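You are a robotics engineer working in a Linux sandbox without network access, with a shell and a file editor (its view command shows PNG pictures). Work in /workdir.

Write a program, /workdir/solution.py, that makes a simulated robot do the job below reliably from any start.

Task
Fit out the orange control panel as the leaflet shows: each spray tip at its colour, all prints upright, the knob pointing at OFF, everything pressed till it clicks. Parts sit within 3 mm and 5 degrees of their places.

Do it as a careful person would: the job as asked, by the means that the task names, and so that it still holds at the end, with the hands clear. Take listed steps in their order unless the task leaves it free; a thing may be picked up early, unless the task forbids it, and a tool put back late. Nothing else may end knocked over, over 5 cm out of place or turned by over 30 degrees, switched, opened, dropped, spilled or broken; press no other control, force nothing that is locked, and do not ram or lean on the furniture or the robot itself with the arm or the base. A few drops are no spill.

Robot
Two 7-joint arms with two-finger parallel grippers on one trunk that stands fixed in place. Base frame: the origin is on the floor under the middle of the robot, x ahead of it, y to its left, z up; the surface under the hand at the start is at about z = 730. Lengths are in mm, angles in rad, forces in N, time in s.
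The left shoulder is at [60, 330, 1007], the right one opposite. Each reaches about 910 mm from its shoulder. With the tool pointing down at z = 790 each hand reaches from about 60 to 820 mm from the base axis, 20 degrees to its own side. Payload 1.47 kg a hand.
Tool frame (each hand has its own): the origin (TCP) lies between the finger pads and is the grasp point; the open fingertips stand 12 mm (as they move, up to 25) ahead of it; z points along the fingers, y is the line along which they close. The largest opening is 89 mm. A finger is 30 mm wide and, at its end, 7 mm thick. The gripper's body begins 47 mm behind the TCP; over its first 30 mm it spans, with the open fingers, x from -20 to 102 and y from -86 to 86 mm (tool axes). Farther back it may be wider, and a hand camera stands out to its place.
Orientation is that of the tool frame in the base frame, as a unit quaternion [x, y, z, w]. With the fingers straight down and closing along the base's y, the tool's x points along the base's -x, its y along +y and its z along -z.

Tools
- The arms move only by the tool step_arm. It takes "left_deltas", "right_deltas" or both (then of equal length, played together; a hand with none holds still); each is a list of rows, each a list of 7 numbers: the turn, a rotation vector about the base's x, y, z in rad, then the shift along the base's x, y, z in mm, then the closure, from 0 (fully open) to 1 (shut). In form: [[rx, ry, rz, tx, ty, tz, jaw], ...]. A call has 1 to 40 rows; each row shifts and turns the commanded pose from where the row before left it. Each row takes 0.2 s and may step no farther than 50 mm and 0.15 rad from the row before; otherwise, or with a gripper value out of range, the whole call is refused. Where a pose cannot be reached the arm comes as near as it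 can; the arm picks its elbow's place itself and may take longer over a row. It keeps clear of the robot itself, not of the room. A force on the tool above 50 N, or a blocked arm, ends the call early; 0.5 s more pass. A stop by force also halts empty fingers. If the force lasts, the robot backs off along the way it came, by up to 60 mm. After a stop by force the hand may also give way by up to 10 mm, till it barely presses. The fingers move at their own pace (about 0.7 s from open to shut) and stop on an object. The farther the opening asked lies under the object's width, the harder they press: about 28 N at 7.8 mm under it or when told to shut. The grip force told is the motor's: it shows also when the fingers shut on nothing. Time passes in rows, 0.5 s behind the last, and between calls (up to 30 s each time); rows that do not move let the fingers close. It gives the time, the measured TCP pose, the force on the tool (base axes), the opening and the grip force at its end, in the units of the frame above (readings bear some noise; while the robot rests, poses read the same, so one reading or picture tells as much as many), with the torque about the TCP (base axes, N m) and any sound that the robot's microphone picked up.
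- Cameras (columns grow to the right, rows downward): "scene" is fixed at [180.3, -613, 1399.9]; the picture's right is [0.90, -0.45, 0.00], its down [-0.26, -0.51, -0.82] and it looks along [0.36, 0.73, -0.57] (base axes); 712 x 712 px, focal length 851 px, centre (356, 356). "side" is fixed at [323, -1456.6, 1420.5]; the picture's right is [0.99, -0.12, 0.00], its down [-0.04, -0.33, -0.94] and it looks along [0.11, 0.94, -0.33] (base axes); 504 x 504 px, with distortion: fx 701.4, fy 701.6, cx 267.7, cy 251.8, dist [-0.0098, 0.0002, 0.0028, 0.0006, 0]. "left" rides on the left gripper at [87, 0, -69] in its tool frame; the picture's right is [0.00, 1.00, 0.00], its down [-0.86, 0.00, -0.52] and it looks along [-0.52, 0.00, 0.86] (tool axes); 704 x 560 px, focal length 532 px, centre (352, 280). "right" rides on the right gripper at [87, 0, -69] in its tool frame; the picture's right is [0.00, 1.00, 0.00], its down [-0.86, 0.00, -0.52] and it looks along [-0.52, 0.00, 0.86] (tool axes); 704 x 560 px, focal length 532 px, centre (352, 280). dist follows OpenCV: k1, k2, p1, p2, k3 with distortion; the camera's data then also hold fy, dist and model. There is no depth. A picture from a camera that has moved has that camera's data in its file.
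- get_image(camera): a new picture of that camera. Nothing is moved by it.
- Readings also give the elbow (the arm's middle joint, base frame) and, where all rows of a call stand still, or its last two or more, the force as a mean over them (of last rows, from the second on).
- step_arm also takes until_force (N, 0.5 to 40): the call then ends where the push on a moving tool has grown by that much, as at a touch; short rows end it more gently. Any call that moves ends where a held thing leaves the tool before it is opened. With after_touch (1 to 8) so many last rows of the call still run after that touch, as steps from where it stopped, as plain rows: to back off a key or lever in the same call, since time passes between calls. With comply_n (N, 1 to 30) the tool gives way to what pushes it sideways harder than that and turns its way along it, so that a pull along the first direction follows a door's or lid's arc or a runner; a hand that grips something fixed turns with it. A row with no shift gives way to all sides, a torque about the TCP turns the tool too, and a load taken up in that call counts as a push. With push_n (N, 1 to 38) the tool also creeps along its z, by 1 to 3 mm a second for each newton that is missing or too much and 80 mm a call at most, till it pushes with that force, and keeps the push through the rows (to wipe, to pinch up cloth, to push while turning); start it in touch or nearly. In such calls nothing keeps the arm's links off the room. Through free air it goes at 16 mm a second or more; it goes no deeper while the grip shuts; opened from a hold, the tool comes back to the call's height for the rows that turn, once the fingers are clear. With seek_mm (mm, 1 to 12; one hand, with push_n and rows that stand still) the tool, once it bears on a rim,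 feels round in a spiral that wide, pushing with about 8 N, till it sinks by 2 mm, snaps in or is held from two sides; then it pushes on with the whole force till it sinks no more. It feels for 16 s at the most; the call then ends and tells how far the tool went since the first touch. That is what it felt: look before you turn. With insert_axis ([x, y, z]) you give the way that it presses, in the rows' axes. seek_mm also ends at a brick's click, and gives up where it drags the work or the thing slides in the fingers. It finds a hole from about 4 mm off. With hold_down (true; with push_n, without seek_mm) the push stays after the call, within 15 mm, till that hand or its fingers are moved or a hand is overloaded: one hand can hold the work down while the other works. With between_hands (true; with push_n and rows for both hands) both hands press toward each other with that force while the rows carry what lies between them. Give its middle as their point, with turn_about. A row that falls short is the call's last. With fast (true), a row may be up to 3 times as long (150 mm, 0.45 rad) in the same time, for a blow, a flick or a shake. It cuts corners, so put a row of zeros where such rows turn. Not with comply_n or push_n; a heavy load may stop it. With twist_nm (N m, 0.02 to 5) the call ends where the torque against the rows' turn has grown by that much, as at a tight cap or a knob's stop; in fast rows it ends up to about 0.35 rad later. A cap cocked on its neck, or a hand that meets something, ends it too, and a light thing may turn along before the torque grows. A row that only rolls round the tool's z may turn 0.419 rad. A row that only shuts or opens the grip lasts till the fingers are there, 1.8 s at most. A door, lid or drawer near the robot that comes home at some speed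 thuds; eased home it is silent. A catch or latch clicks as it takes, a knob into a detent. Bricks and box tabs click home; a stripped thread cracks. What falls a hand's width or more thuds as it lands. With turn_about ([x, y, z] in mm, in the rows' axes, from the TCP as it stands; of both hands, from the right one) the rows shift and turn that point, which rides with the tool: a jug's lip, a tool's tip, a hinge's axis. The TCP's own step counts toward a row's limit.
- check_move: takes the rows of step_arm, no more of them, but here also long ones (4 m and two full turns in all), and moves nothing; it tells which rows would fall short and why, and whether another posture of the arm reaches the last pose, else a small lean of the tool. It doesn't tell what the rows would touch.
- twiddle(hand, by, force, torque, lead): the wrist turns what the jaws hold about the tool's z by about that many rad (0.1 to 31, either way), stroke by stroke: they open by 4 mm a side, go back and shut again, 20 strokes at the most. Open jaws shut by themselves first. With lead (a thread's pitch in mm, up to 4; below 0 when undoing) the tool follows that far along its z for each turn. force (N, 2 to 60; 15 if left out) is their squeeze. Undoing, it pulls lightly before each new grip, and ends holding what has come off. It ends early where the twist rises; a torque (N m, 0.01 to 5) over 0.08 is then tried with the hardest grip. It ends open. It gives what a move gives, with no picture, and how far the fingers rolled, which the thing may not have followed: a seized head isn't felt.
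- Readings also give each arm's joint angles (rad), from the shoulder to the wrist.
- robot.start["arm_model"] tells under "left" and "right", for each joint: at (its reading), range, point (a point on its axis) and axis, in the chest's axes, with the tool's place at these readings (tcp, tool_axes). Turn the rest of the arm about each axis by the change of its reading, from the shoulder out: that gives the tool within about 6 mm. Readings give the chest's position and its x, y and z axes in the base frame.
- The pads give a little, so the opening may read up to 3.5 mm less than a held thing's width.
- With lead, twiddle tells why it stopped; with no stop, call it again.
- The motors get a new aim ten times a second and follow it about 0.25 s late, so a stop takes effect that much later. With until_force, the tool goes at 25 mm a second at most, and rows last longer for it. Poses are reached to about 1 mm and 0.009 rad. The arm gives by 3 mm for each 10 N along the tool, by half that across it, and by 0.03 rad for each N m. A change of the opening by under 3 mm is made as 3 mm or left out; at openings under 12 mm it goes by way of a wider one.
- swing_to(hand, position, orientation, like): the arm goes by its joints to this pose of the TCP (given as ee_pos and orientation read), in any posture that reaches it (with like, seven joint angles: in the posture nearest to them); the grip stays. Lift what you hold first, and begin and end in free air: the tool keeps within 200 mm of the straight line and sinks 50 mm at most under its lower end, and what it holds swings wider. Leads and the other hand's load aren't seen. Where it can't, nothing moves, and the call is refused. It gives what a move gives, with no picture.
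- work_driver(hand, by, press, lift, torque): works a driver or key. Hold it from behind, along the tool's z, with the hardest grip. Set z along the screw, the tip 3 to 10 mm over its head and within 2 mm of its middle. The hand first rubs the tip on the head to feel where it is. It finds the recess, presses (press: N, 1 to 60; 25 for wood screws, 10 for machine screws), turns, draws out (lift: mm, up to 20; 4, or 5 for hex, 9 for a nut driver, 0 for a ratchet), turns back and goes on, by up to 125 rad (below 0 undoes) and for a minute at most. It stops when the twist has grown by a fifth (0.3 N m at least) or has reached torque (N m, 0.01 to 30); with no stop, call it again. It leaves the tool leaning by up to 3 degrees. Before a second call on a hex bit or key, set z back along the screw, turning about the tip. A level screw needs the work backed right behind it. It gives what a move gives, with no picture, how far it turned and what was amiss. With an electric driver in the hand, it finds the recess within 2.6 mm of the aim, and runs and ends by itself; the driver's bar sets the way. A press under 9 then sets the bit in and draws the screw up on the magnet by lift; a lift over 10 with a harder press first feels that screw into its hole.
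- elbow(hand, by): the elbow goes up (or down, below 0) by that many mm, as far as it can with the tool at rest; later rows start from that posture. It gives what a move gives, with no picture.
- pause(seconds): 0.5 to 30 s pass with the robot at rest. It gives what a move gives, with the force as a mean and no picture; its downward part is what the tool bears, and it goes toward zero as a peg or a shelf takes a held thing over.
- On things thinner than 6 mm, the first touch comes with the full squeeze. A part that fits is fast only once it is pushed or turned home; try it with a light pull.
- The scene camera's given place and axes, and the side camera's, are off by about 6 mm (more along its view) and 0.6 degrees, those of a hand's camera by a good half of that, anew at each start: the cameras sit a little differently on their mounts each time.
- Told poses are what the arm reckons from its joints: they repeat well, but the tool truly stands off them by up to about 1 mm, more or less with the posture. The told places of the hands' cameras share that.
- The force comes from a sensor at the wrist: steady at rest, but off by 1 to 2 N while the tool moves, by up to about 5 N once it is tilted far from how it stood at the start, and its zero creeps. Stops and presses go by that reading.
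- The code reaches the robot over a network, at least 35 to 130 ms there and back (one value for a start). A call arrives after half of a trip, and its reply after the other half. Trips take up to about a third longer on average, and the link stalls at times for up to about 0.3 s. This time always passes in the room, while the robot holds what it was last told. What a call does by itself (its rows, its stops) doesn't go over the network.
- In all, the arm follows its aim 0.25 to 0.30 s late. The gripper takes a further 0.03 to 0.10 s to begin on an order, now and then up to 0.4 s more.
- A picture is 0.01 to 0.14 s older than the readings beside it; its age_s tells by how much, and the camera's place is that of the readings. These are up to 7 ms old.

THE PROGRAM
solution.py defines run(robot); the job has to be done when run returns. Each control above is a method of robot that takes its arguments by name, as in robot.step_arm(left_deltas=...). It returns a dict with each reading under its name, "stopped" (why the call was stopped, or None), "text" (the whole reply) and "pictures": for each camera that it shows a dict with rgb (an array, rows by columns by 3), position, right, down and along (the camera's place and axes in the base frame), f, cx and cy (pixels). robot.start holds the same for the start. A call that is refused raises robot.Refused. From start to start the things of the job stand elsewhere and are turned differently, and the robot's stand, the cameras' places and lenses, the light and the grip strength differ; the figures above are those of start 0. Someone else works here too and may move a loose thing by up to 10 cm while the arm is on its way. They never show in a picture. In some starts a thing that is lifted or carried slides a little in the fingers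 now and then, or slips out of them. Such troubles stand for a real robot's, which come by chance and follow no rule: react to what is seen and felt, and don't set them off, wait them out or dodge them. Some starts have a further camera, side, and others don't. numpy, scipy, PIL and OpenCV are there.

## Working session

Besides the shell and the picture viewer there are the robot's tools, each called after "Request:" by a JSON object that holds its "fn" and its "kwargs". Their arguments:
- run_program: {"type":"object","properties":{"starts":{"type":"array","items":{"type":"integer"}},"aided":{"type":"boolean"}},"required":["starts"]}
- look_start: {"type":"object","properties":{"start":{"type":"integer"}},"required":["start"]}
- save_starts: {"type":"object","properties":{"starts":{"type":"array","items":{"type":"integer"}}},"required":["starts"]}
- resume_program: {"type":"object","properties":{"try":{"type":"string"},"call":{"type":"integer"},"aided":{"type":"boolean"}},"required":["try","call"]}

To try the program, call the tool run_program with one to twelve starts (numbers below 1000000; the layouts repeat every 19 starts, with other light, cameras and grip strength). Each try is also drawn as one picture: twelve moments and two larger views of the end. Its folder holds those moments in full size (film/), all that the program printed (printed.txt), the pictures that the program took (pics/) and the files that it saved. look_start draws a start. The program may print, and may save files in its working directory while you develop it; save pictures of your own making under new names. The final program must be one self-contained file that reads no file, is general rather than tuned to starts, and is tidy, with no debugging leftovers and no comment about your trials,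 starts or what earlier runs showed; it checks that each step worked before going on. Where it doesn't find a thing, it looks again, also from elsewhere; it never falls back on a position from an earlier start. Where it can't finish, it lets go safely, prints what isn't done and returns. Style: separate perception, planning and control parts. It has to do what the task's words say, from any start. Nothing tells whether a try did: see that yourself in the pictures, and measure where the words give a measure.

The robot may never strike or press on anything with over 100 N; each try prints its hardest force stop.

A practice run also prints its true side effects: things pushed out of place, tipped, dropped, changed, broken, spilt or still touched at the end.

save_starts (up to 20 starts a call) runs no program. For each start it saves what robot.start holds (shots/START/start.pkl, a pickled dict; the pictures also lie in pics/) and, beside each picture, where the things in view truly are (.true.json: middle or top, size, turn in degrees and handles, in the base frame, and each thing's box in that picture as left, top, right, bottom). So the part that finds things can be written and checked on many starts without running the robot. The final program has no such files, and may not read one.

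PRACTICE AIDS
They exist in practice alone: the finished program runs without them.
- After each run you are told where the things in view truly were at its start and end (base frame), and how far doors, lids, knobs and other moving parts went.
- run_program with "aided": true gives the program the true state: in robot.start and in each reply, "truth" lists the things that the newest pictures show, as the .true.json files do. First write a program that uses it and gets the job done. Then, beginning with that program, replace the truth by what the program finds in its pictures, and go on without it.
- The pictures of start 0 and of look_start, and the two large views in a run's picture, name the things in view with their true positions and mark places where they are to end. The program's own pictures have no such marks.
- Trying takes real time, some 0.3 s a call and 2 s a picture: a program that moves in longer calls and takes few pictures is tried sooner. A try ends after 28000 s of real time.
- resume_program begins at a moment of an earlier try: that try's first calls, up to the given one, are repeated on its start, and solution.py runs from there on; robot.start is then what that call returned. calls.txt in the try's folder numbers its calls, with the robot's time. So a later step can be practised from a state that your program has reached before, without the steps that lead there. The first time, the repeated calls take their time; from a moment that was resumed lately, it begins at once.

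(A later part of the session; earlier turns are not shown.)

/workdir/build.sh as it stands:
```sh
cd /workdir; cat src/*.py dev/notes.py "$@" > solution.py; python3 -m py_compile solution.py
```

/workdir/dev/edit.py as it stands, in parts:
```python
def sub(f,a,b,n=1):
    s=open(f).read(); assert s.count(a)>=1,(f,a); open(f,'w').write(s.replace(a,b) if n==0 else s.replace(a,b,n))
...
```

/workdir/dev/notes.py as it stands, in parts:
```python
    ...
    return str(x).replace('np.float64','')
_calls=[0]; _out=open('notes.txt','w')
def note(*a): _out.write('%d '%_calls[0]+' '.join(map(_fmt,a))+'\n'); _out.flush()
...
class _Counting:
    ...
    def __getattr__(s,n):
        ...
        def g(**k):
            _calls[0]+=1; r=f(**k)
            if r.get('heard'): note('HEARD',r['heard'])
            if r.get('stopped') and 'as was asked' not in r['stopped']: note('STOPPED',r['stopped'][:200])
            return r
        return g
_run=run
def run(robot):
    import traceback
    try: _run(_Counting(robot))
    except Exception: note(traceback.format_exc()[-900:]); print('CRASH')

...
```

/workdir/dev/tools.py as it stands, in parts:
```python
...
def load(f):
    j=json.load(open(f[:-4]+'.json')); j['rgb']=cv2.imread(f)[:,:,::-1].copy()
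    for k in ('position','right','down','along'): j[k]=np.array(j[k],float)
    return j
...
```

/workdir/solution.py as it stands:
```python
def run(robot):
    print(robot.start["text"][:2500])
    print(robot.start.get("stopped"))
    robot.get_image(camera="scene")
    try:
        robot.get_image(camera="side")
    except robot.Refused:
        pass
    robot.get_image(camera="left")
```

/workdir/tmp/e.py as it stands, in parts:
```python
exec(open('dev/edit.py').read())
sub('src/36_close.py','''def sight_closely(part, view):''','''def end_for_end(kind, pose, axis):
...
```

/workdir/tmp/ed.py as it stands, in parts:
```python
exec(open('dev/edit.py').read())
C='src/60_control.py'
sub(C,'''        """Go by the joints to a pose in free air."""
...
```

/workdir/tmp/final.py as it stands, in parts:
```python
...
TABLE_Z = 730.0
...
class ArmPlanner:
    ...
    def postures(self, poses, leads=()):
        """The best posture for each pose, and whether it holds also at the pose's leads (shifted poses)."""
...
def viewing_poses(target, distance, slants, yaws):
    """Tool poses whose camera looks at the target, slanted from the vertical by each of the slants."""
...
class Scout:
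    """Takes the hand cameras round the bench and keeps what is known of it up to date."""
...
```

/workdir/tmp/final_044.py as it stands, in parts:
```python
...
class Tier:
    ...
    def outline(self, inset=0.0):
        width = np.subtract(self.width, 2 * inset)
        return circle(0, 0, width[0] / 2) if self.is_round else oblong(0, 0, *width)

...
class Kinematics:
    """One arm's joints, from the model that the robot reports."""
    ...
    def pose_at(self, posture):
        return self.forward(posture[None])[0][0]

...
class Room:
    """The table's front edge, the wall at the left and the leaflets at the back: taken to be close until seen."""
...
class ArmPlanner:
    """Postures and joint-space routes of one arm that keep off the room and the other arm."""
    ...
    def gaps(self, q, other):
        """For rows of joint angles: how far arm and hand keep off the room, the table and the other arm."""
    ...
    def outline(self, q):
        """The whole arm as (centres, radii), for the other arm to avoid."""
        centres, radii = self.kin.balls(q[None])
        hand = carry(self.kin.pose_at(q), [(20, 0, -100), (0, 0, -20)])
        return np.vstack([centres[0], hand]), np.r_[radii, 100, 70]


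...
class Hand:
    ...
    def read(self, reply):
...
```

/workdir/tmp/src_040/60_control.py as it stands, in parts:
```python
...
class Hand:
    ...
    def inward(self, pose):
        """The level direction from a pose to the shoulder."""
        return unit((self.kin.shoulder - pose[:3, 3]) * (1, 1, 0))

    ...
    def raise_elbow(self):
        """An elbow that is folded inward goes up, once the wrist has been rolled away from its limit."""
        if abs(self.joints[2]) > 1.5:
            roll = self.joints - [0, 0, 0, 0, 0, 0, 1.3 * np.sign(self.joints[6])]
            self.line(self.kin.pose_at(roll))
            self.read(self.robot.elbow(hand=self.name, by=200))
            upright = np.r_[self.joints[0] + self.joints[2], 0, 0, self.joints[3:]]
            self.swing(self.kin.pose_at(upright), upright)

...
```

```bash
cd /workdir && cp tmp/final_044.py solution.py && python3 - <<'E'
exec(open('dev/lib.py').read())
for s in (15,16,129,130,148,149,167,168,186,187,205,206,224,225):
    st=pickle.load(open(f'shots/{s}/start.pkl','rb'))
    print(s,np.array(st['left_joint angles']),np.array(st['left_ee_pos']),np.array(st['left_elbow']), np.array(st['right_joint angles']))
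st=pickle.load(open('shots/130/start.pkl','rb'))
room=Room(); room.wall_y=496
P={h:ArmPlanner(Kinematics(st['arm_model'][h],np.array(st['chest position'],float)),room) for h in ('left','right')}
L=P['left']; other=P['right'].outline(P['right'].rest_posture)
q=np.array([1.972, 0.283, -2.201, 1.888, 0.232, 1.426, 1.559])
print('stop',L.gaps(np.array([[0.086, 0.019, -0.304, 1.89, 0.234, 1.424, 1.56]]),other))
print('rest',L.rest_posture)
for name,up in [('old',np.r_[q[0]+q[2],0,0,q[3:]])]+[('d%.1f'%d,np.r_[q[0]+q[2]+d,0,0,q[3],0,q[5:]]) for d in (0,.1,.2,.3)]+[('zero',np.r_[0,0,0,q[3],0,q[5:]]),('rest',L.rest_posture)]:
    path=np.linspace(q,up,13)
    print(name,L.gaps(path,other)[:,0].round(),L.gaps(path,other).min(0).round(),L.kin.pose_at(up)[:3,3].round())
E
```

```text
15 [ 1.22  1.15 -2.    1.96  1.01  1.78  2.25] [ 497.5  375.3 1008.8] [ 193.9  103.  1146. ] [ 0.31  0.03  0.18  1.77 -0.01  1.35 -2.65]
16 [ 1.35  1.11 -2.13  1.88  0.93  1.89  2.37] [ 477.6  320.7 1067.7] [ 158.    96.2 1161.9] [ 1.06 -0.38 -0.38  2.06 -0.14  1.44 -2.42]
129 [ 0.32 -0.49 -0.07  2.21 -0.04  1.42 -2.88] [ 385.5  255.9 1067.9] [ -27.   363.  1290.1] [ 0.14  0.34  0.53  1.55 -0.18  1.29 -2.45]
130 [ 1.17  1.11 -2.11  1.8   0.96  1.93  2.27] [ 493.   366.9 1075.5] [ 198.9  116.1 1161.1] [ 0.63 -0.17  0.06  1.88  0.01  1.43 -2.45]
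148 [-1.   -0.51  0.83  2.28  0.39  1.25  2.77] [438.9 340.8 993. ] [  33.   214.9 1280. ] [ 0.71 -0.23 -0.04  1.99 -0.01  1.38 -2.47]
149 [ 1.12  1.1  -1.94  1.83  1.01  1.76  2.29] [ 528.3  385.1 1016.1] [ 213.1  123.9 1157. ] [ 0.62 -0.11 -0.1   1.97 -0.01  1.28 -2.62]
167 [-1.05 -0.64  0.73  2.1   0.41  1.55  2.7 ] [ 412.   339.7 1082.6] [  18.8  188.  1265. ] [ 0.21  0.15  0.41  1.67 -0.06  1.33 -2.52]
168 [-0.45 -0.39  0.41  2.3   0.16  1.21  3.01] [ 429.8  324.9 1000.3] [   8.1  281.9 1296. ] [ 0.82 -0.15 -0.32  2.04 -0.05  1.25 -2.62]
186 [ 0.27 -0.5  -0.04  2.19 -0.02  1.46 -2.9 ] [ 383.2  259.4 1080. ] [ -30.   357.1 1289. ] [ 0.64 -0.15  0.07  1.92  0.01  1.37 -2.44]
187 [-0.88 -0.54  0.74  2.23  0.37  1.34  2.84] [ 427.3  315.6 1023.5] [  11.9  217.1 1278. ] [ 0.07  0.13  0.45  1.74 -0.06  1.28 -2.61]
205 [-0.36 -0.17  0.2   2.15  0.04  1.16  2.97] [478.5 390.5 993.8] [  63.1  320.  1304. ] [ 0.5  -0.02  0.07  1.84  0.    1.33 -2.57]
206 [ 0.36 -0.29 -0.23  2.21 -0.07  1.22 -2.98] [ 450.8  291.6 1010.6] [  30.9  354.  1302. ] [ 0.96 -0.18 -0.44  2.01 -0.08  1.29 -2.6 ]
224 [-0.75 -0.66  0.5   2.17  0.3   1.57  2.79] [ 373.4  334.8 1094.6] [ -26.9  214.  1267. ] [ 0.5   0.03  0.1   1.94 -0.    1.17 -2.54]
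225 [ 0.35 -0.48 -0.09  2.21 -0.04  1.41 -2.86] [ 389.   251.5 1066.7] [ -22.2  364.9 1291. ] [ 0.9  -0.29 -0.23  2.   -0.07  1.43 -2.45]
stop [[-38.54   1.53 255.02 420.02 656.47]]
rest [ 0.11 -0.68  0.    2.39 -0.    1.43  1.95]
old [ 31.  26.  19.  10.   1.  -9. -17. -26. -32. -38. -42. -43. -43.] [-43.  -4. 227. 337. 604.] [ 497.  377. 1017.]
d0.0 [ 31.  26.  19.  10.   0.  -9. -18. -27. -34. -40. -44. -46. -46.] [-46. -43. 227. 337. 604.] [ 483.  428. 1011.]
d0.1 [ 31.  29.  25.  20.  14.   7.   2.  -3.  -7. -10. -11. -10.  -7.] [-11.  -0. 227. 337. 604.] [ 491.  386. 1011.]
d0.2 [31. 32. 31. 29. 27. 24. 22. 20. 20. 21. 23. 25. 25.] [ 20.  22. 227. 337. 601.] [ 494.  342. 1011.]
d0.3 [31. 35. 37. 39. 40. 41. 42. 44. 42. 37. 32. 30. 30.] [ 30.  22. 227. 337. 559.] [ 493.  299. 1011.]
zero [31. 33. 33. 32. 31. 29. 28. 27. 28. 30. 29. 26. 26.] [ 26.  22. 227. 337. 589.] [ 495.  330. 1011.]
rest [ 31.  17.   6.  -2.  -8. -11. -27. -38. -43. -41. -32. -14.  11.] [-43.  20. 196. 337. 508.] [ 340.  300. 1050.]
```

```bash
cd /workdir && cp -r src tmp/src_044 && python3 - <<'E'
exec(open('dev/edit.py').read())
sub('src/60_control.py','''"""An elbow that is folded inward goes up, once the wrist has been rolled away from its limit."""''','''"""Unfold an elbow that lies inward: the wrist rolls off its limit, and the arm ends upright, straight ahead."""''')
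sub('src/60_control.py','''upright = np.r_[self.joints[0] + self.joints[2], 0, 0, self.joints[3:]]''','''upright = self.joints * [0, 0, 0, 1, 0, 1, 1]''')
sub('dev/notes.py','''            if r.get('heard'): note('HEARD',r['heard'])
''','''            if r.get('heard'): note('HEARD',r['heard'])
            for l in r['text'].splitlines():
                if not l.startswith(('left_','right_','time','chest','stops so far','stopped')) and l.strip():
                    key=''.join(c for c in l if not c.isdigit())
                    _odd[key]=_odd.get(key,0)+1
                    if 'lean' in l or _odd[key]<3: note('TEXT',n,l[:200])
            st=[l for l in r['text'].splitlines() if l.startswith('stops so far')]
            if st and st!=_odd.get('st'): _odd['st']=st; note('FORCESTOP',st,n,{a:(b if 'deltas' not in a else np.round(np.sum(b,0),2).tolist()) for a,b in k.items()},r['text'][-400:].replace('\\n','|'))
''')
sub('dev/notes.py',"_calls=[0];","_odd={}; _calls=[0];")
E
cat dev/edit.py; grep -n "def raise_elbow" -A9 src/60_control.py; awk 'length>120' src/60_control.py | grep -v note; sh build.sh
```

```text
def sub(f,a,b,n=1):
    s=open(f).read(); assert s.count(a)>=1,(f,a); open(f,'w').write(s.replace(a,b) if n==0 else s.replace(a,b,n))
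def between(f,a,b,new):
    s=open(f).read(); i=s.index(a); j=s.index(b,i) if b else len(s); open(f,'w').write(s[:i]+new+s[j:])
194:    def raise_elbow(self):
195-        """Unfold an elbow that lies inward: the wrist rolls off its limit, and the arm ends upright, straight ahead."""
196-        if abs(self.joints[2]) > 1.5:
197-            roll = self.joints - [0, 0, 0, 0, 0, 0, 1.3 * np.sign(self.joints[6])]
198-            self.line(self.kin.pose_at(roll))
199-            self.read(self.robot.elbow(hand=self.name, by=200))
200-            upright = self.joints * [0, 0, 0, 1, 0, 1, 1]
201-            self.swing(self.kin.pose_at(upright), upright)
202-
203-    @property
```

```bash
cd /workdir && python3 - <<'E'
exec(open('dev/edit.py').read())
sub('src/60_control.py','''"""Unfold an elbow that lies inward: the wrist rolls off its limit, and the arm ends upright, straight ahead."""''','''"""Unfold an elbow that lies inward. The wrist first rolls off its limit; the arm ends straight ahead."""''')
E
awk 'length>120' src/60_control.py | grep -v note; sh build.sh
```

```text
(no output)
```

Request:
{"fn": "run_program", "kwargs": {"starts": [130,131,132,133,149,15], "aided": true}}

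```text
start 130: the program ran to its end; ended at 1536 s after 999 calls; force stops 0; side effects: none; picture: runs/049_start130/film.png
truly, at the start (base frame, mm): control panel middle [668.0, 108.0, 753.0], turned -82.0 degrees; grommet middle [522.0, 391.0, 737.0], turned 63.0 degrees; red spray tip middle [629.0, -85.0, 750.0], turned -90.0 degrees; grommet middle [490.0, 118.0, 737.0], turned -122.0 degrees; yellow spray tip middle [497.0, -85.0, 750.0], turned -90.0 degrees; grommet middle [654.0, 355.0, 737.0], turned -127.0 degrees; green spray tip middle [673.0, -85.0, 750.0], turned -90.0 degrees; grommet middle [539.0, 311.0, 737.0], turned 142.0 degrees; white spray tip middle [541.0, -85.0, 750.0], turned -90.0 degrees; grommet middle [717.0, 304.0, 737.0], turned 144.0 degrees; black spray tip middle [585.0, -85.0, 750.0], turned -90.0 degrees; pressure gauge middle [410.0, 125.0, 743.0], turned 51.0 degrees; hour meter middle [715.0, -142.0, 742.0], turned 123.0 degrees; blue indicator middle [595.0, 343.0, 741.0], turned 50.0 degrees; rocker unit middle [344.0, 20.0, 744.0], turned -6.0 degrees; soap knob middle [474.0, 332.0, 739.0], turned -137.0 degrees
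truly, at the end (base frame, mm): control panel middle [667.0, 109.0, 753.0], turned -82.0 degrees; grommet middle [714.0, 63.0, 765.0], turned -4.0 degrees; red spray tip middle [692.0, 218.0, 772.0], turned 143.0 degrees; grommet middle [692.0, 218.0, 765.0], turned -126.0 degrees; yellow spray tip middle [699.0, 166.0, 772.0], turned -66.0 degrees; grommet middle [721.0, 12.0, 765.0], turned 150.0 degrees; green spray tip middle [706.0, 115.0, 772.0], turned 7.0 degrees; grommet middle [699.0, 166.0, 765.0], turned 16.0 degrees; white spray tip middle [714.0, 63.0, 772.0], turned -38.0 degrees; grommet middle [706.0, 115.0, 765.0], turned 61.0 degrees; black spray tip middle [721.0, 12.0, 772.0], turned -99.0 degrees; pressure gauge middle [619.0, 206.0, 762.0], turned -82.0 degrees; hour meter middle [628.0, 140.0, 761.0], turned -82.0 degrees; blue indicator middle [635.0, 89.0, 766.0], turned -97.0 degrees; rocker unit middle [641.0, 47.0, 763.0], turned -82.0 degrees; soap knob middle [648.0, -4.0, 774.0], turned -82.0 degrees
Setback: the fingers missed the grommet.
The panel is fitted out.

start 131: the program ran to its end; ended at 1868 s after 1096 calls; force stops 0; side effects: none; picture: runs/049_start131/film.png
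truly, at the start (base frame, mm): control panel middle [624.0, 155.0, 753.0], turned -91.0 degrees; grommet middle [672.0, 478.0, 737.0], turned -24.0 degrees; red spray tip middle [630.0, -77.0, 741.0], turned -97.0 degrees; grommet middle [294.0, 309.0, 737.0], turned -94.0 degrees; yellow spray tip middle [351.0, 14.0, 741.0], turned 96.0 degrees; grommet middle [613.0, 375.0, 737.0], turned -30.0 degrees; green spray tip middle [691.0, -99.0, 741.0], turned -51.0 degrees; grommet middle [676.0, 423.0, 737.0], turned -137.0 degrees; white spray tip middle [541.0, -35.0, 750.0], turned -90.0 degrees; grommet middle [712.0, 368.0, 737.0], turned -120.0 degrees; black spray tip middle [585.0, -35.0, 750.0], turned -90.0 degrees; pressure gauge middle [418.0, 73.0, 743.0], turned 35.0 degrees; hour meter middle [369.0, 206.0, 742.0], turned -62.0 degrees; blue indicator middle [494.0, 359.0, 741.0], turned -169.0 degrees; rocker unit middle [418.0, 284.0, 744.0], turned 148.0 degrees; soap knob middle [496.0, 75.0, 739.0], turned 25.0 degrees
truly, at the end (base frame, mm): control panel middle [628.0, 158.0, 753.0], turned -89.0 degrees; grommet middle [669.0, 55.0, 765.0], turned 145.0 degrees; red spray tip middle [666.0, 263.0, 772.0], turned -151.0 degrees; grommet middle [668.0, 159.0, 765.0], turned 146.0 degrees; yellow spray tip middle [667.0, 211.0, 772.0], turned -171.0 degrees; grommet middle [666.0, 263.0, 765.0], turned 17.0 degrees; green spray tip middle [668.0, 159.0, 772.0], turned -178.0 degrees; grommet middle [669.0, 107.0, 765.0], turned -110.0 degrees; white spray tip middle [669.0, 107.0, 772.0], turned -73.0 degrees; grommet middle [667.0, 211.0, 765.0], turned -150.0 degrees; black spray tip middle [669.0, 55.0, 772.0], turned -118.0 degrees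; pressure gauge middle [592.0, 260.0, 762.0], turned -87.0 degrees; hour meter middle [593.0, 194.0, 761.0], turned -89.0 degrees; blue indicator middle [594.0, 142.0, 766.0], turned -92.0 degrees; rocker unit middle [595.0, 100.0, 763.0], turned -89.0 degrees; soap knob middle [596.0, 48.0, 774.0], turned -90.0 degrees
Setback: the grommet isn't where it was.
The panel is fitted out.

start 132: the program ran to its end; ended at 1838 s after 1126 calls; force stops 0; side effects: none; picture: runs/049_start132/film.png
truly, at the start (base frame, mm): control panel middle [649.0, 122.0, 753.0], turned -75.0 degrees; grommet middle [442.0, 78.0, 737.0], turned 166.0 degrees; red spray tip middle [646.0, -126.0, 741.0], turned -111.0 degrees; grommet middle [618.0, 381.0, 737.0], turned -48.0 degrees; yellow spray tip middle [323.0, -106.0, 741.0], turned -29.0 degrees; grommet middle [411.0, 168.0, 737.0], turned 35.0 degrees; green spray tip middle [750.0, -131.0, 741.0], turned 163.0 degrees; grommet middle [522.0, 327.0, 737.0], turned 96.0 degrees; white spray tip middle [541.0, -85.0, 750.0], turned -90.0 degrees; grommet middle [408.0, 283.0, 737.0], turned -71.0 degrees; black spray tip middle [591.0, -117.0, 741.0], turned 173.0 degrees; pressure gauge middle [283.0, 211.0, 743.0], turned -102.0 degrees; hour meter middle [522.0, -141.0, 742.0], turned 118.0 degrees; blue indicator middle [370.0, 105.0, 741.0], turned -111.0 degrees; rocker unit middle [426.0, -23.0, 744.0], turned 34.0 degrees; soap knob middle [490.0, 131.0, 739.0], turned -114.0 degrees
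truly, at the end (base frame, mm): control panel middle [648.0, 125.0, 753.0], turned -76.0 degrees; grommet middle [661.0, 236.0, 765.0], turned -135.0 degrees; red spray tip middle [661.0, 236.0, 772.0], turned -154.0 degrees; grommet middle [712.0, 34.0, 765.0], turned -97.0 degrees; yellow spray tip middle [674.0, 186.0, 772.0], turned -150.0 degrees; grommet middle [674.0, 186.0, 765.0], turned 127.0 degrees; green spray tip middle [687.0, 135.0, 772.0], turned -154.0 degrees; grommet middle [687.0, 135.0, 765.0], turned -128.0 degrees; white spray tip middle [699.0, 85.0, 772.0], turned -1.0 degrees; grommet middle [699.0, 85.0, 765.0], turned 85.0 degrees; black spray tip middle [712.0, 34.0, 772.0], turned -60.0 degrees; pressure gauge middle [590.0, 216.0, 762.0], turned -75.0 degrees; hour meter middle [606.0, 152.0, 761.0], turned -76.0 degrees; blue indicator middle [619.0, 102.0, 766.0], turned -164.0 degrees; rocker unit middle [629.0, 61.0, 763.0], turned -76.0 degrees; soap knob middle [642.0, 10.0, 774.0], turned -76.0 degrees
Setback: the grommet isn't where it was.
The panel is fitted out.

start 133: the program ran to its end; ended at 1960 s after 1206 calls; force stops 0; side effects: none; picture: runs/049_start133/film.png
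truly, at the start (base frame, mm): control panel middle [620.0, 115.0, 753.0], turned -90.0 degrees; grommet middle [398.0, -16.0, 737.0], turned 142.0 degrees; red spray tip middle [629.0, -85.0, 750.0], turned -90.0 degrees; grommet middle [402.0, 286.0, 737.0], turned -139.0 degrees; yellow spray tip middle [430.0, -126.0, 741.0], turned 36.0 degrees; grommet middle [723.0, 89.0, 737.0], turned -174.0 degrees; green spray tip middle [726.0, -155.0, 741.0], turned -180.0 degrees; grommet middle [402.0, 151.0, 737.0], turned 76.0 degrees; white spray tip middle [528.0, -122.0, 741.0], turned -113.0 degrees; grommet middle [329.0, 312.0, 737.0], turned 113.0 degrees; black spray tip middle [567.0, -153.0, 741.0], turned 63.0 degrees; pressure gauge middle [474.0, 122.0, 743.0], turned 89.0 degrees; hour meter middle [472.0, 13.0, 742.0], turned 162.0 degrees; blue indicator middle [538.0, 411.0, 741.0], turned 89.0 degrees; rocker unit middle [493.0, 299.0, 744.0], turned 122.0 degrees; soap knob middle [486.0, 201.0, 739.0], turned -45.0 degrees
truly, at the end (base frame, mm): control panel middle [620.0, 114.0, 753.0], turned -90.0 degrees; grommet middle [659.0, 219.0, 765.0], turned 52.0 degrees; red spray tip middle [659.0, 219.0, 772.0], turned 107.0 degrees; grommet middle [660.0, 115.0, 765.0], turned 100.0 degrees; yellow spray tip middle [659.0, 167.0, 772.0], turned -110.0 degrees; grommet middle [660.0, 11.0, 765.0], turned 84.0 degrees; green spray tip middle [660.0, 115.0, 772.0], turned -168.0 degrees; grommet middle [659.0, 167.0, 765.0], turned -43.0 degrees; white spray tip middle [660.0, 63.0, 772.0], turned 147.0 degrees; grommet middle [660.0, 63.0, 765.0], turned -127.0 degrees; black spray tip middle [660.0, 11.0, 772.0], turned 71.0 degrees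; pressure gauge middle [585.0, 216.0, 762.0], turned -91.0 degrees; hour meter middle [585.0, 150.0, 761.0], turned -90.0 degrees; blue indicator middle [586.0, 98.0, 766.0], turned -111.0 degrees; rocker unit middle [586.0, 56.0, 763.0], turned -90.0 degrees; soap knob middle [586.0, 4.0, 774.0], turned -90.0 degrees
Setback: the fingers missed the meter.
Setback: the indicator slipped out of the fingers.
The panel is fitted out.

start 149: the program ran to its end; ended at 1624 s after 1048 calls; force stops 1, the hardest at 50 N; side effects: none; picture: runs/049_start149/film.png
truly, at the start (base frame, mm): control panel middle [668.0, 108.0, 753.0], turned -82.0 degrees; grommet middle [522.0, 391.0, 737.0], turned 63.0 degrees; red spray tip middle [629.0, -85.0, 750.0], turned -90.0 degrees; grommet middle [490.0, 118.0, 737.0], turned -122.0 degrees; yellow spray tip middle [497.0, -85.0, 750.0], turned -90.0 degrees; grommet middle [654.0, 355.0, 737.0], turned -127.0 degrees; green spray tip middle [673.0, -85.0, 750.0], turned -90.0 degrees; grommet middle [539.0, 311.0, 737.0], turned 142.0 degrees; white spray tip middle [541.0, -85.0, 750.0], turned -90.0 degrees; grommet middle [717.0, 304.0, 737.0], turned 144.0 degrees; black spray tip middle [585.0, -85.0, 750.0], turned -90.0 degrees; pressure gauge middle [410.0, 125.0, 743.0], turned 51.0 degrees; hour meter middle [715.0, -142.0, 742.0], turned 123.0 degrees; blue indicator middle [595.0, 343.0, 741.0], turned 50.0 degrees; rocker unit middle [344.0, 20.0, 744.0], turned -6.0 degrees; soap knob middle [474.0, 332.0, 739.0], turned -137.0 degrees
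truly, at the end (base frame, mm): control panel middle [673.0, 103.0, 753.0], turned -82.0 degrees; grommet middle [727.0, 5.0, 765.0], turned -92.0 degrees; red spray tip middle [698.0, 211.0, 772.0], turned 131.0 degrees; grommet middle [698.0, 211.0, 765.0], turned 157.0 degrees; yellow spray tip middle [705.0, 160.0, 772.0], turned -97.0 degrees; grommet middle [720.0, 57.0, 765.0], turned 16.0 degrees; green spray tip middle [712.0, 108.0, 772.0], turned 19.0 degrees; grommet middle [705.0, 160.0, 765.0], turned 18.0 degrees; white spray tip middle [720.0, 57.0, 772.0], turned -23.0 degrees; grommet middle [713.0, 108.0, 765.0], turned 37.0 degrees; black spray tip middle [727.0, 5.0, 772.0], turned -16.0 degrees; pressure gauge middle [625.0, 199.0, 762.0], turned -82.0 degrees; hour meter middle [634.0, 134.0, 761.0], turned -82.0 degrees; blue indicator middle [642.0, 82.0, 766.0], turned -94.0 degrees; rocker unit middle [647.0, 40.0, 763.0], turned -82.0 degrees; soap knob middle [655.0, -11.0, 774.0], turned -82.0 degrees
Setback: the black tip slipped out of the fingers.
The panel is fitted out.

start 15: the program ran to its end; ended at 1817 s after 1103 calls; force stops 1, the hardest at 50 N; side effects: none; picture: runs/049_start15/film.png
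truly, at the start (base frame, mm): control panel middle [652.0, 144.0, 753.0], turned -88.0 degrees; grommet middle [458.0, -26.0, 737.0], turned -104.0 degrees; red spray tip middle [654.0, -120.0, 741.0], turned 27.0 degrees; grommet middle [397.0, 398.0, 737.0], turned -7.0 degrees; yellow spray tip middle [497.0, -204.0, 741.0], turned -68.0 degrees; grommet middle [485.0, 258.0, 737.0], turned 98.0 degrees; green spray tip middle [722.0, -39.0, 741.0], turned -120.0 degrees; grommet middle [648.0, 338.0, 737.0], turned -70.0 degrees; white spray tip middle [541.0, -85.0, 750.0], turned -90.0 degrees; grommet middle [407.0, 303.0, 737.0], turned 128.0 degrees; black spray tip middle [593.0, -54.0, 741.0], turned 173.0 degrees; pressure gauge middle [447.0, 123.0, 743.0], turned 166.0 degrees; hour meter middle [408.0, 46.0, 742.0], turned 153.0 degrees; blue indicator middle [586.0, 419.0, 741.0], turned -136.0 degrees; rocker unit middle [519.0, 320.0, 744.0], turned -133.0 degrees; soap knob middle [510.0, 26.0, 739.0], turned -90.0 degrees
truly, at the end (base frame, mm): control panel middle [655.0, 142.0, 753.0], turned -88.0 degrees; grommet middle [691.0, 248.0, 765.0], turned 18.0 degrees; red spray tip middle [691.0, 248.0, 772.0], turned -174.0 degrees; grommet middle [699.0, 40.0, 765.0], turned -167.0 degrees; yellow spray tip middle [693.0, 196.0, 772.0], turned -162.0 degrees; grommet middle [693.0, 196.0, 765.0], turned -5.0 degrees; green spray tip middle [695.0, 144.0, 772.0], turned -166.0 degrees; grommet middle [697.0, 92.0, 765.0], turned -127.0 degrees; white spray tip middle [697.0, 92.0, 772.0], turned -148.0 degrees; grommet middle [695.0, 144.0, 765.0], turned -62.0 degrees; black spray tip middle [699.0, 40.0, 772.0], turned -114.0 degrees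; pressure gauge middle [617.0, 243.0, 762.0], turned -89.0 degrees; hour meter middle [620.0, 177.0, 761.0], turned -88.0 degrees; blue indicator middle [622.0, 125.0, 766.0], turned 20.0 degrees; rocker unit middle [623.0, 83.0, 763.0], turned -88.0 degrees; soap knob middle [625.0, 31.0, 774.0], turned -87.0 degrees
The panel is fitted out.
```

```bash
cd /workdir && for d in runs/049_*; do echo "== $d"; grep -i -E "lean[t]|FORCESTOP|STOPPED" $d/notes.txt | cut -c1-520; done; echo; cat runs/049_*/notes.txt | grep TEXT | cut -d' ' -f3- | sed -E 's/[0-9.]+/#/g' | cut -c1-170 | sort | uniq -c | sort -rn | head -40
```

```text
== runs/049_start130
580 STOPPED stopped in row 3 (left hand): it sank and bears again, or is held from two sides; the commanded pose is now the measured one
823 STOPPED stopped in row 3 (left hand): it sank and bears again, or is held from two sides; the commanded pose is now the measured one
984 STOPPED stopped in row 3 (left hand): it sank and bears again, or is held from two sides; the commanded pose is now the measured one
== runs/049_start131
750 STOPPED stopped in row 3 (right hand): it sank and bears again, or is held from two sides; the commanded pose is now the measured one
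842 STOPPED stopped in row 3 (left hand): it sank and bears again, or is held from two sides; the commanded pose is now the measured one
894 STOPPED stopped in row 3 (left hand): it sank and bears again, or is held from two sides; the commanded pose is now the measured one
942 STOPPED stopped in row 3 (left hand): it sank and bears again, or is held from two sides; the commanded pose is now the measured one
== runs/049_start132
618 STOPPED stopped in row 3 (left hand): the held thing left the tool; the commanded pose is now the measured one
1022 STOPPED stopped in row 3 (right hand): it sank and bears again, or is held from two sides; the commanded pose is now the measured one
1109 STOPPED stopped in row 3 (right hand): it sank and bears again, or is held from two sides; the commanded pose is now the measured one
== runs/049_start133
653 STOPPED stopped (right hand): the held thing left the tool; the commanded pose is now the measured one
== runs/049_start149
112 FORCESTOP ['stops so far: 1, the hardest at 50 N'] step_arm {'left_deltas': [0.0, 0.0, 0.0, 0.0, 0.0, 0.0, 2.48], 'push_n': 10, 'insert_axis': [-0.0, -0.0, -1.0], 'seek_mm': 3} turn about the tool's z of: [2.618, -4.189]|the left tool went since the first touch: [-2.2, -0.3, -3.7]|chest position: [0.1, 0.2, 1006.8]|chest axes: [[1.0, 0.0, 0.0], [0.0, 1.0, 0.0], [0.0, 0.0, 1.0]]|stops so far: 1, the hardest at 50 N|stopped in row 3 (left hand): the force on the tool passed its limit at 50 N (the readings are fro
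112 STOPPED stopped in row 3 (left hand): the force on the tool passed its limit at 50 N (the readings are from after the stop); the commanded pose is now the measured one
776 STOPPED stopped in row 3 (left hand): it sank and bears again, or is held from two sides; the commanded pose is now the measured one
873 STOPPED stopped in row 4 (left hand): the held thing left the tool; the commanded pose is now the measured one
1031 STOPPED stopped in row 3 (right hand): it sank and bears again, or is held from two sides; the commanded pose is now the measured one
== runs/049_start15
1019 FORCESTOP ['stops so far: 1, the hardest at 50 N'] step_arm {'right_deltas': [0.0, 0.0, 0.0, 0.3, -0.1, 0.0, 2.71], 'push_n': 21, 'insert_axis': [-0.22559750812237336, -0.1305850331372105, -0.9654290825583872]} w: [281.1, -207.1, 1164.0]|right joints allow a turn about the tool's z of: [3.665, -3.491]|chest position: [0.2, 0.0, 1007.0]|chest axes: [[1.0, 0.0, 0.0], [0.0, 1.0, 0.0], [0.0, 0.0, 1.0]]|heard: snap|stops so far: 1, the hardest at 50 N|stopped in row 3 (right hand): the force on the tool passed its 
1019 STOPPED stopped in row 3 (right hand): the force on the tool passed its limit at 50 N (the readings are from after the stop); the commanded pose is now the measured one

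     12 step_arm right joints allow a turn about the tool's z of: [#, -#]
     12 step_arm left joints allow a turn about the tool's z of: [#, -#]
     12 step_arm heard: snap
     12 get_image taken
      4 step_arm the left tool went since the first touch: [-#, #, -#]
      3 step_arm the left tool went since the first touch: [-#, -#, -#]
      3 elbow left hand out of reach, approached as far as the arm can: row #
      2 step_arm the right tool went since the first touch: [-#, -#, -#]
      1 swing_to heard: thud
      1 step_arm the right tool went since the first touch: [#, -#, -#]
      1 step_arm the right tool went since the first touch: [#, -#, #]
      1 step_arm the right tool went since the first touch: [#, #, -#]
      1 step_arm the left tool went since the first touch: [#, #, -#]
```

Request:
{"fn": "save_starts", "kwargs": {"starts": [1000,1001,1002,1003,1004,1005,1006,1007,1008,1009,1010,1011,1012,1013,1014,1015,1016,1017,1018,1019]}}

```text
shots/1000: start.pkl, pics/000_scene.true.json, pics/000_right.true.json, pics/000_left.true.json, pics/000_side.true.json
shots/1001: start.pkl, pics/000_scene.true.json, pics/000_right.true.json, pics/000_left.true.json, pics/000_side.true.json
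shots/1002: start.pkl, pics/000_scene.true.json, pics/000_right.true.json, pics/000_left.true.json, pics/000_side.true.json
shots/1003: start.pkl, pics/000_scene.true.json, pics/000_right.true.json, pics/000_left.true.json, pics/000_side.true.json
shots/1004: start.pkl, pics/000_scene.true.json, pics/000_right.true.json, pics/000_left.true.json, pics/000_side.true.json
shots/1005: start.pkl, pics/000_scene.true.json, pics/000_right.true.json, pics/000_left.true.json, pics/000_side.true.json
shots/1006: start.pkl, pics/000_scene.true.json, pics/000_right.true.json, pics/000_left.true.json, pics/000_side.true.json
shots/1007: start.pkl, pics/000_scene.true.json, pics/000_right.true.json, pics/000_left.true.json, pics/000_side.true.json
shots/1008: start.pkl, pics/000_scene.true.json, pics/000_right.true.json, pics/000_left.true.json, pics/000_side.true.json
shots/1009: start.pkl, pics/000_scene.true.json, pics/000_right.true.json, pics/000_left.true.json, pics/000_side.true.json
shots/1010: start.pkl, pics/000_scene.true.json, pics/000_right.true.json, pics/000_left.true.json, pics/000_side.true.json
shots/1011: start.pkl, pics/000_scene.true.json, pics/000_right.true.json, pics/000_left.true.json, pics/000_side.true.json
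shots/1012: start.pkl, pics/000_scene.true.json, pics/000_right.true.json, pics/000_left.true.json, pics/000_side.true.json
shots/1013: start.pkl, pics/000_scene.true.json, pics/000_right.true.json, pics/000_left.true.json, pics/000_side.true.json
shots/1014: start.pkl, pics/000_scene.true.json, pics/000_right.true.json, pics/000_left.true.json, pics/000_side.true.json
shots/1015: start.pkl, pics/000_scene.true.json, pics/000_right.true.json, pics/000_left.true.json, pics/000_side.true.json
shots/1016: start.pkl, pics/000_scene.true.json, pics/000_right.true.json, pics/000_left.true.json, pics/000_side.true.json
shots/1017: start.pkl, pics/000_scene.true.json, pics/000_right.true.json, pics/000_left.true.json, pics/000_side.true.json
shots/1018: start.pkl, pics/000_scene.true.json, pics/000_right.true.json, pics/000_left.true.json, pics/000_side.true.json
shots/1019: start.pkl, pics/000_scene.true.json, pics/000_right.true.json, pics/000_left.true.json, pics/000_side.true.json
```

Request:
{"fn": "save_starts", "kwargs": {"starts": [1020,1021,1022,1023,1024,1025,1026,1027,1028,1029,1030,1031,1032,1033,1034,1035,1036,1037,1038,1039]}}

```text
shots/1020: start.pkl, pics/000_scene.true.json, pics/000_right.true.json, pics/000_left.true.json, pics/000_side.true.json
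shots/1021: start.pkl, pics/000_scene.true.json, pics/000_right.true.json, pics/000_left.true.json, pics/000_side.true.json
shots/1022: start.pkl, pics/000_scene.true.json, pics/000_right.true.json, pics/000_left.true.json, pics/000_side.true.json
shots/1023: start.pkl, pics/000_scene.true.json, pics/000_right.true.json, pics/000_left.true.json, pics/000_side.true.json
shots/1024: start.pkl, pics/000_scene.true.json, pics/000_right.true.json, pics/000_left.true.json, pics/000_side.true.json
shots/1025: start.pkl, pics/000_scene.true.json, pics/000_right.true.json, pics/000_left.true.json, pics/000_side.true.json
shots/1026: start.pkl, pics/000_scene.true.json, pics/000_right.true.json, pics/000_left.true.json, pics/000_side.true.json
shots/1027: start.pkl, pics/000_scene.true.json, pics/000_right.true.json, pics/000_left.true.json, pics/000_side.true.json
shots/1028: start.pkl, pics/000_scene.true.json, pics/000_right.true.json, pics/000_left.true.json, pics/000_side.true.json
shots/1029: start.pkl, pics/000_scene.true.json, pics/000_right.true.json, pics/000_left.true.json, pics/000_side.true.json
shots/1030: start.pkl, pics/000_scene.true.json, pics/000_right.true.json, pics/000_left.true.json, pics/000_side.true.json
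shots/1031: start.pkl, pics/000_scene.true.json, pics/000_right.true.json, pics/000_left.true.json, pics/000_side.true.json
shots/1032: start.pkl, pics/000_scene.true.json, pics/000_right.true.json, pics/000_left.true.json, pics/000_side.true.json
shots/1033: start.pkl, pics/000_scene.true.json, pics/000_right.true.json, pics/000_left.true.json, pics/000_side.true.json
shots/1034: start.pkl, pics/000_scene.true.json, pics/000_right.true.json, pics/000_left.true.json, pics/000_side.true.json
shots/1035: start.pkl, pics/000_scene.true.json, pics/000_right.true.json, pics/000_left.true.json, pics/000_side.true.json
shots/1036: start.pkl, pics/000_scene.true.json, pics/000_right.true.json, pics/000_left.true.json, pics/000_side.true.json
shots/1037: start.pkl, pics/000_scene.true.json, pics/000_right.true.json, pics/000_left.true.json, pics/000_side.true.json
shots/1038: start.pkl, pics/000_scene.true.json, pics/000_right.true.json, pics/000_left.true.json, pics/000_side.true.json
shots/1039: start.pkl, pics/000_scene.true.json, pics/000_right.true.json, pics/000_left.true.json, pics/000_side.true.json
```

Request:
{"fn": "save_starts", "kwargs": {"starts": [1040,1041,1042,1043,1044,1045,1046,1047,1048,1049,1050,1051,1052,1053,1054,1055,1056,1057,1058,1059]}}

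```text
shots/1040: start.pkl, pics/000_scene.true.json, pics/000_right.true.json, pics/000_left.true.json, pics/000_side.true.json
shots/1041: start.pkl, pics/000_scene.true.json, pics/000_right.true.json, pics/000_left.true.json, pics/000_side.true.json
shots/1042: start.pkl, pics/000_scene.true.json, pics/000_right.true.json, pics/000_left.true.json, pics/000_side.true.json
shots/1043: start.pkl, pics/000_scene.true.json, pics/000_right.true.json, pics/000_left.true.json, pics/000_side.true.json
shots/1044: start.pkl, pics/000_scene.true.json, pics/000_right.true.json, pics/000_left.true.json, pics/000_side.true.json
shots/1045: start.pkl, pics/000_scene.true.json, pics/000_right.true.json, pics/000_left.true.json, pics/000_side.true.json
shots/1046: start.pkl, pics/000_scene.true.json, pics/000_right.true.json, pics/000_left.true.json, pics/000_side.true.json
shots/1047: start.pkl, pics/000_scene.true.json, pics/000_right.true.json, pics/000_left.true.json, pics/000_side.true.json
shots/1048: start.pkl, pics/000_scene.true.json, pics/000_right.true.json, pics/000_left.true.json, pics/000_side.true.json
shots/1049: start.pkl, pics/000_scene.true.json, pics/000_right.true.json, pics/000_left.true.json, pics/000_side.true.json
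shots/1050: start.pkl, pics/000_scene.true.json, pics/000_right.true.json, pics/000_left.true.json, pics/000_side.true.json
shots/1051: start.pkl, pics/000_scene.true.json, pics/000_right.true.json, pics/000_left.true.json, pics/000_side.true.json
shots/1052: start.pkl, pics/000_scene.true.json, pics/000_right.true.json, pics/000_left.true.json, pics/000_side.true.json
shots/1053: start.pkl, pics/000_scene.true.json, pics/000_right.true.json, pics/000_left.true.json, pics/000_side.true.json
shots/1054: start.pkl, pics/000_scene.true.json, pics/000_right.true.json, pics/000_left.true.json, pics/000_side.true.json
shots/1055: start.pkl, pics/000_scene.true.json, pics/000_right.true.json, pics/000_left.true.json, pics/000_side.true.json
shots/1056: start.pkl, pics/000_scene.true.json, pics/000_right.true.json, pics/000_left.true.json, pics/000_side.true.json
shots/1057: start.pkl, pics/000_scene.true.json, pics/000_right.true.json, pics/000_left.true.json, pics/000_side.true.json
shots/1058: start.pkl, pics/000_scene.true.json, pics/000_right.true.json, pics/000_left.true.json, pics/000_side.true.json
shots/1059: start.pkl, pics/000_scene.true.json, pics/000_right.true.json, pics/000_left.true.json, pics/000_side.true.json
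```

Request:
{"fn": "save_starts", "kwargs": {"starts": [1060,1061,1062,1063,1064,1065,1066,1067,1068,1069,1070,1071,1072,1073,1074,1075,1076,1077,1078,1079]}}

```text
shots/1060: start.pkl, pics/000_scene.true.json, pics/000_right.true.json, pics/000_left.true.json, pics/000_side.true.json
shots/1061: start.pkl, pics/000_scene.true.json, pics/000_right.true.json, pics/000_left.true.json, pics/000_side.true.json
shots/1062: start.pkl, pics/000_scene.true.json, pics/000_right.true.json, pics/000_left.true.json, pics/000_side.true.json
shots/1063: start.pkl, pics/000_scene.true.json, pics/000_right.true.json, pics/000_left.true.json, pics/000_side.true.json
shots/1064: start.pkl, pics/000_scene.true.json, pics/000_right.true.json, pics/000_left.true.json, pics/000_side.true.json
shots/1065: start.pkl, pics/000_scene.true.json, pics/000_right.true.json, pics/000_left.true.json, pics/000_side.true.json
shots/1066: start.pkl, pics/000_scene.true.json, pics/000_right.true.json, pics/000_left.true.json, pics/000_side.true.json
shots/1067: start.pkl, pics/000_scene.true.json, pics/000_right.true.json, pics/000_left.true.json, pics/000_side.true.json
shots/1068: start.pkl, pics/000_scene.true.json, pics/000_right.true.json, pics/000_left.true.json, pics/000_side.true.json
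shots/1069: start.pkl, pics/000_scene.true.json, pics/000_right.true.json, pics/000_left.true.json, pics/000_side.true.json
shots/1070: start.pkl, pics/000_scene.true.json, pics/000_right.true.json, pics/000_left.true.json, pics/000_side.true.json
shots/1071: start.pkl, pics/000_scene.true.json, pics/000_right.true.json, pics/000_left.true.json, pics/000_side.true.json
shots/1072: start.pkl, pics/000_scene.true.json, pics/000_right.true.json, pics/000_left.true.json, pics/000_side.true.json
shots/1073: start.pkl, pics/000_scene.true.json, pics/000_right.true.json, pics/000_left.true.json, pics/000_side.true.json
shots/1074: start.pkl, pics/000_scene.true.json, pics/000_right.true.json, pics/000_left.true.json, pics/000_side.true.json
shots/1075: start.pkl, pics/000_scene.true.json, pics/000_right.true.json, pics/000_left.true.json, pics/000_side.true.json
shots/1076: start.pkl, pics/000_scene.true.json, pics/000_right.true.json, pics/000_left.true.json, pics/000_side.true.json
shots/1077: start.pkl, pics/000_scene.true.json, pics/000_right.true.json, pics/000_left.true.json, pics/000_side.true.json
shots/1078: start.pkl, pics/000_scene.true.json, pics/000_right.true.json, pics/000_left.true.json, pics/000_side.true.json
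shots/1079: start.pkl, pics/000_scene.true.json, pics/000_right.true.json, pics/000_left.true.json, pics/000_side.true.json
```

```bash
cd /workdir && python3 dev/final.py; df -h /workdir | tail -1; python3 - <<'E'
exec(open('dev/lib.py').read())
walls={s:pickle.load(open(f'tmp/scene{s}.pkl','rb'))[2] for s in range(19)}
rows=[]
for f in sorted(glob.glob('shots/*/start.pkl'),key=lambda f:int(f.split('/')[1])):
    s=int(f.split('/')[1]); st=pickle.load(open(f,'rb'))
    room=Room()
    P={h:ArmPlanner(Kinematics(st['arm_model'][h],np.array(st['chest position'],float)),room) for h in ('left','right')}
    L,R=P['left'],P['right']; L.parked_arm=R.outline(R.rest_posture); R.parked_arm=L.outline(L.rest_posture)
    ql,qr=np.array(st['left_joint angles']),np.array(st['right_joint angles'])
    rr=R.route(qr,R.rest_posture,L.outline(ql))
    gr=None if rr is None else np.min([R.gaps(np.linspace(a,b,25),L.outline(ql)).min(0) for a,b in zip([qr]+rr,rr)],0)
    if abs(ql[2])>1.5:
        print('folded',s,ql,np.array(st['left_ee_pos']),round(walls[s%19]),gr); continue
    poses=viewing_poses((370,230,TABLE_Z+10),340,(0,0.2,0.4,0.55,0.7),Scout.YAWS['left'])
    q,found=L.postures(poses); route=None
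    for k in np.flatnonzero(found):
        route=L.route(ql,q[k],L.parked_arm)
        if route: break
    room.wall_y=walls[s%19]
    g=None if not route else np.min([L.gaps(np.linspace(a,b,25),L.parked_arm).min(0) for a,b in zip([ql]+route,route)],0)
    g0=L.gaps(ql[None],L.parked_arm)[0]
    rows.append(s)
    if g is None or gr is None or g[0]<-15 or g[1]<0 or gr[3:].min()<15 or abs(qr[2])>1 or abs(ql[2])>1.15: print(s,ql,qr,'start',g0[:2].round(),'way',None if g is None else g.round(),None if gr is None else gr.round())
print(len(rows))
E
```

```text
LOCAL read_labels {'row'}
UNUSED run
UNUSED __str__
2669 lines
/dev/vda        252G   20G   62G  24% /
9 [-0.21 -0.03  0.04  1.83  0.    1.35  2.97] [ 0.42  0.09  0.23  1.81 -0.02  1.25 -2.48] start [-20.  -0.] way [-20.  -0. 222. 394. 514.] [360. 309. 271. 283. 259.]
folded 15 [ 1.22  1.15 -2.    1.96  1.01  1.78  2.25] [ 497.5  375.3 1008.8] 496 [386.07 314.74 308.4  155.03 170.9 ]
folded 16 [ 1.35  1.11 -2.13  1.88  0.93  1.89  2.37] [ 477.6  320.7 1067.7] 496 [396.96 396.7  308.41 153.62 130.45]
folded 130 [ 1.17  1.11 -2.11  1.8   0.96  1.93  2.27] [ 493.   366.9 1075.5] 496 [396.96 382.59 308.41 110.89  85.  ]
folded 149 [ 1.12  1.1  -1.94  1.83  1.01  1.76  2.29] [ 528.3  385.1 1016.1] 496 [378.09 333.99 289.46 144.64 158.98]
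1027 [-0.57 -0.35  0.18  2.15  0.07  1.33  2.73] [ 0.62  0.23  0.13  1.7  -0.03  1.21 -2.38] start [ 1. -1.] way [  1.  -1. 222. 353. 514.] [334. 291. 245. 268. 253.]
1068 [-1.49 -0.31  1.16  2.06  0.3   1.22  2.69] [ 0.45 -0.04  0.1   2.02  0.01  1.17 -2.6 ] start [42. 36.] way [ 42.  36. 225. 338. 514.] [340. 313. 251. 255. 326.]
1069 [-1.51 -0.43  1.19  1.88  0.4   1.44  2.73] [ 0.69 -0.21 -0.02  2.01 -0.    1.34 -2.46] start [43. 42.] way [ 19.  42. 228. 309. 511.] [397. 374. 308. 180. 239.]
1079 [-0.7  -0.35  0.4   2.    0.14  1.48  2.81] [ 0.81 -0.24 -0.13  1.96 -0.03  1.42 -2.46] start [-6. -0.] way [ -7.  -0. 228. 339. 513.] [397. 387. 308. 274. 305.]
107
```

```bash
cd /workdir && diff tmp/final_044.py solution.py; cp solution.py tmp/final_050.py
```

```text
2153c2153
<         """An elbow that is folded inward goes up, once the wrist has been rolled away from its limit."""
---
>         """Unfold an elbow that lies inward. The wrist first rolls off its limit; the arm ends straight ahead."""
2158c2158
<             upright = np.r_[self.joints[0] + self.joints[2], 0, 0, self.joints[3:]]
---
>             upright = self.joints * [0, 0, 0, 1, 0, 1, 1]
```

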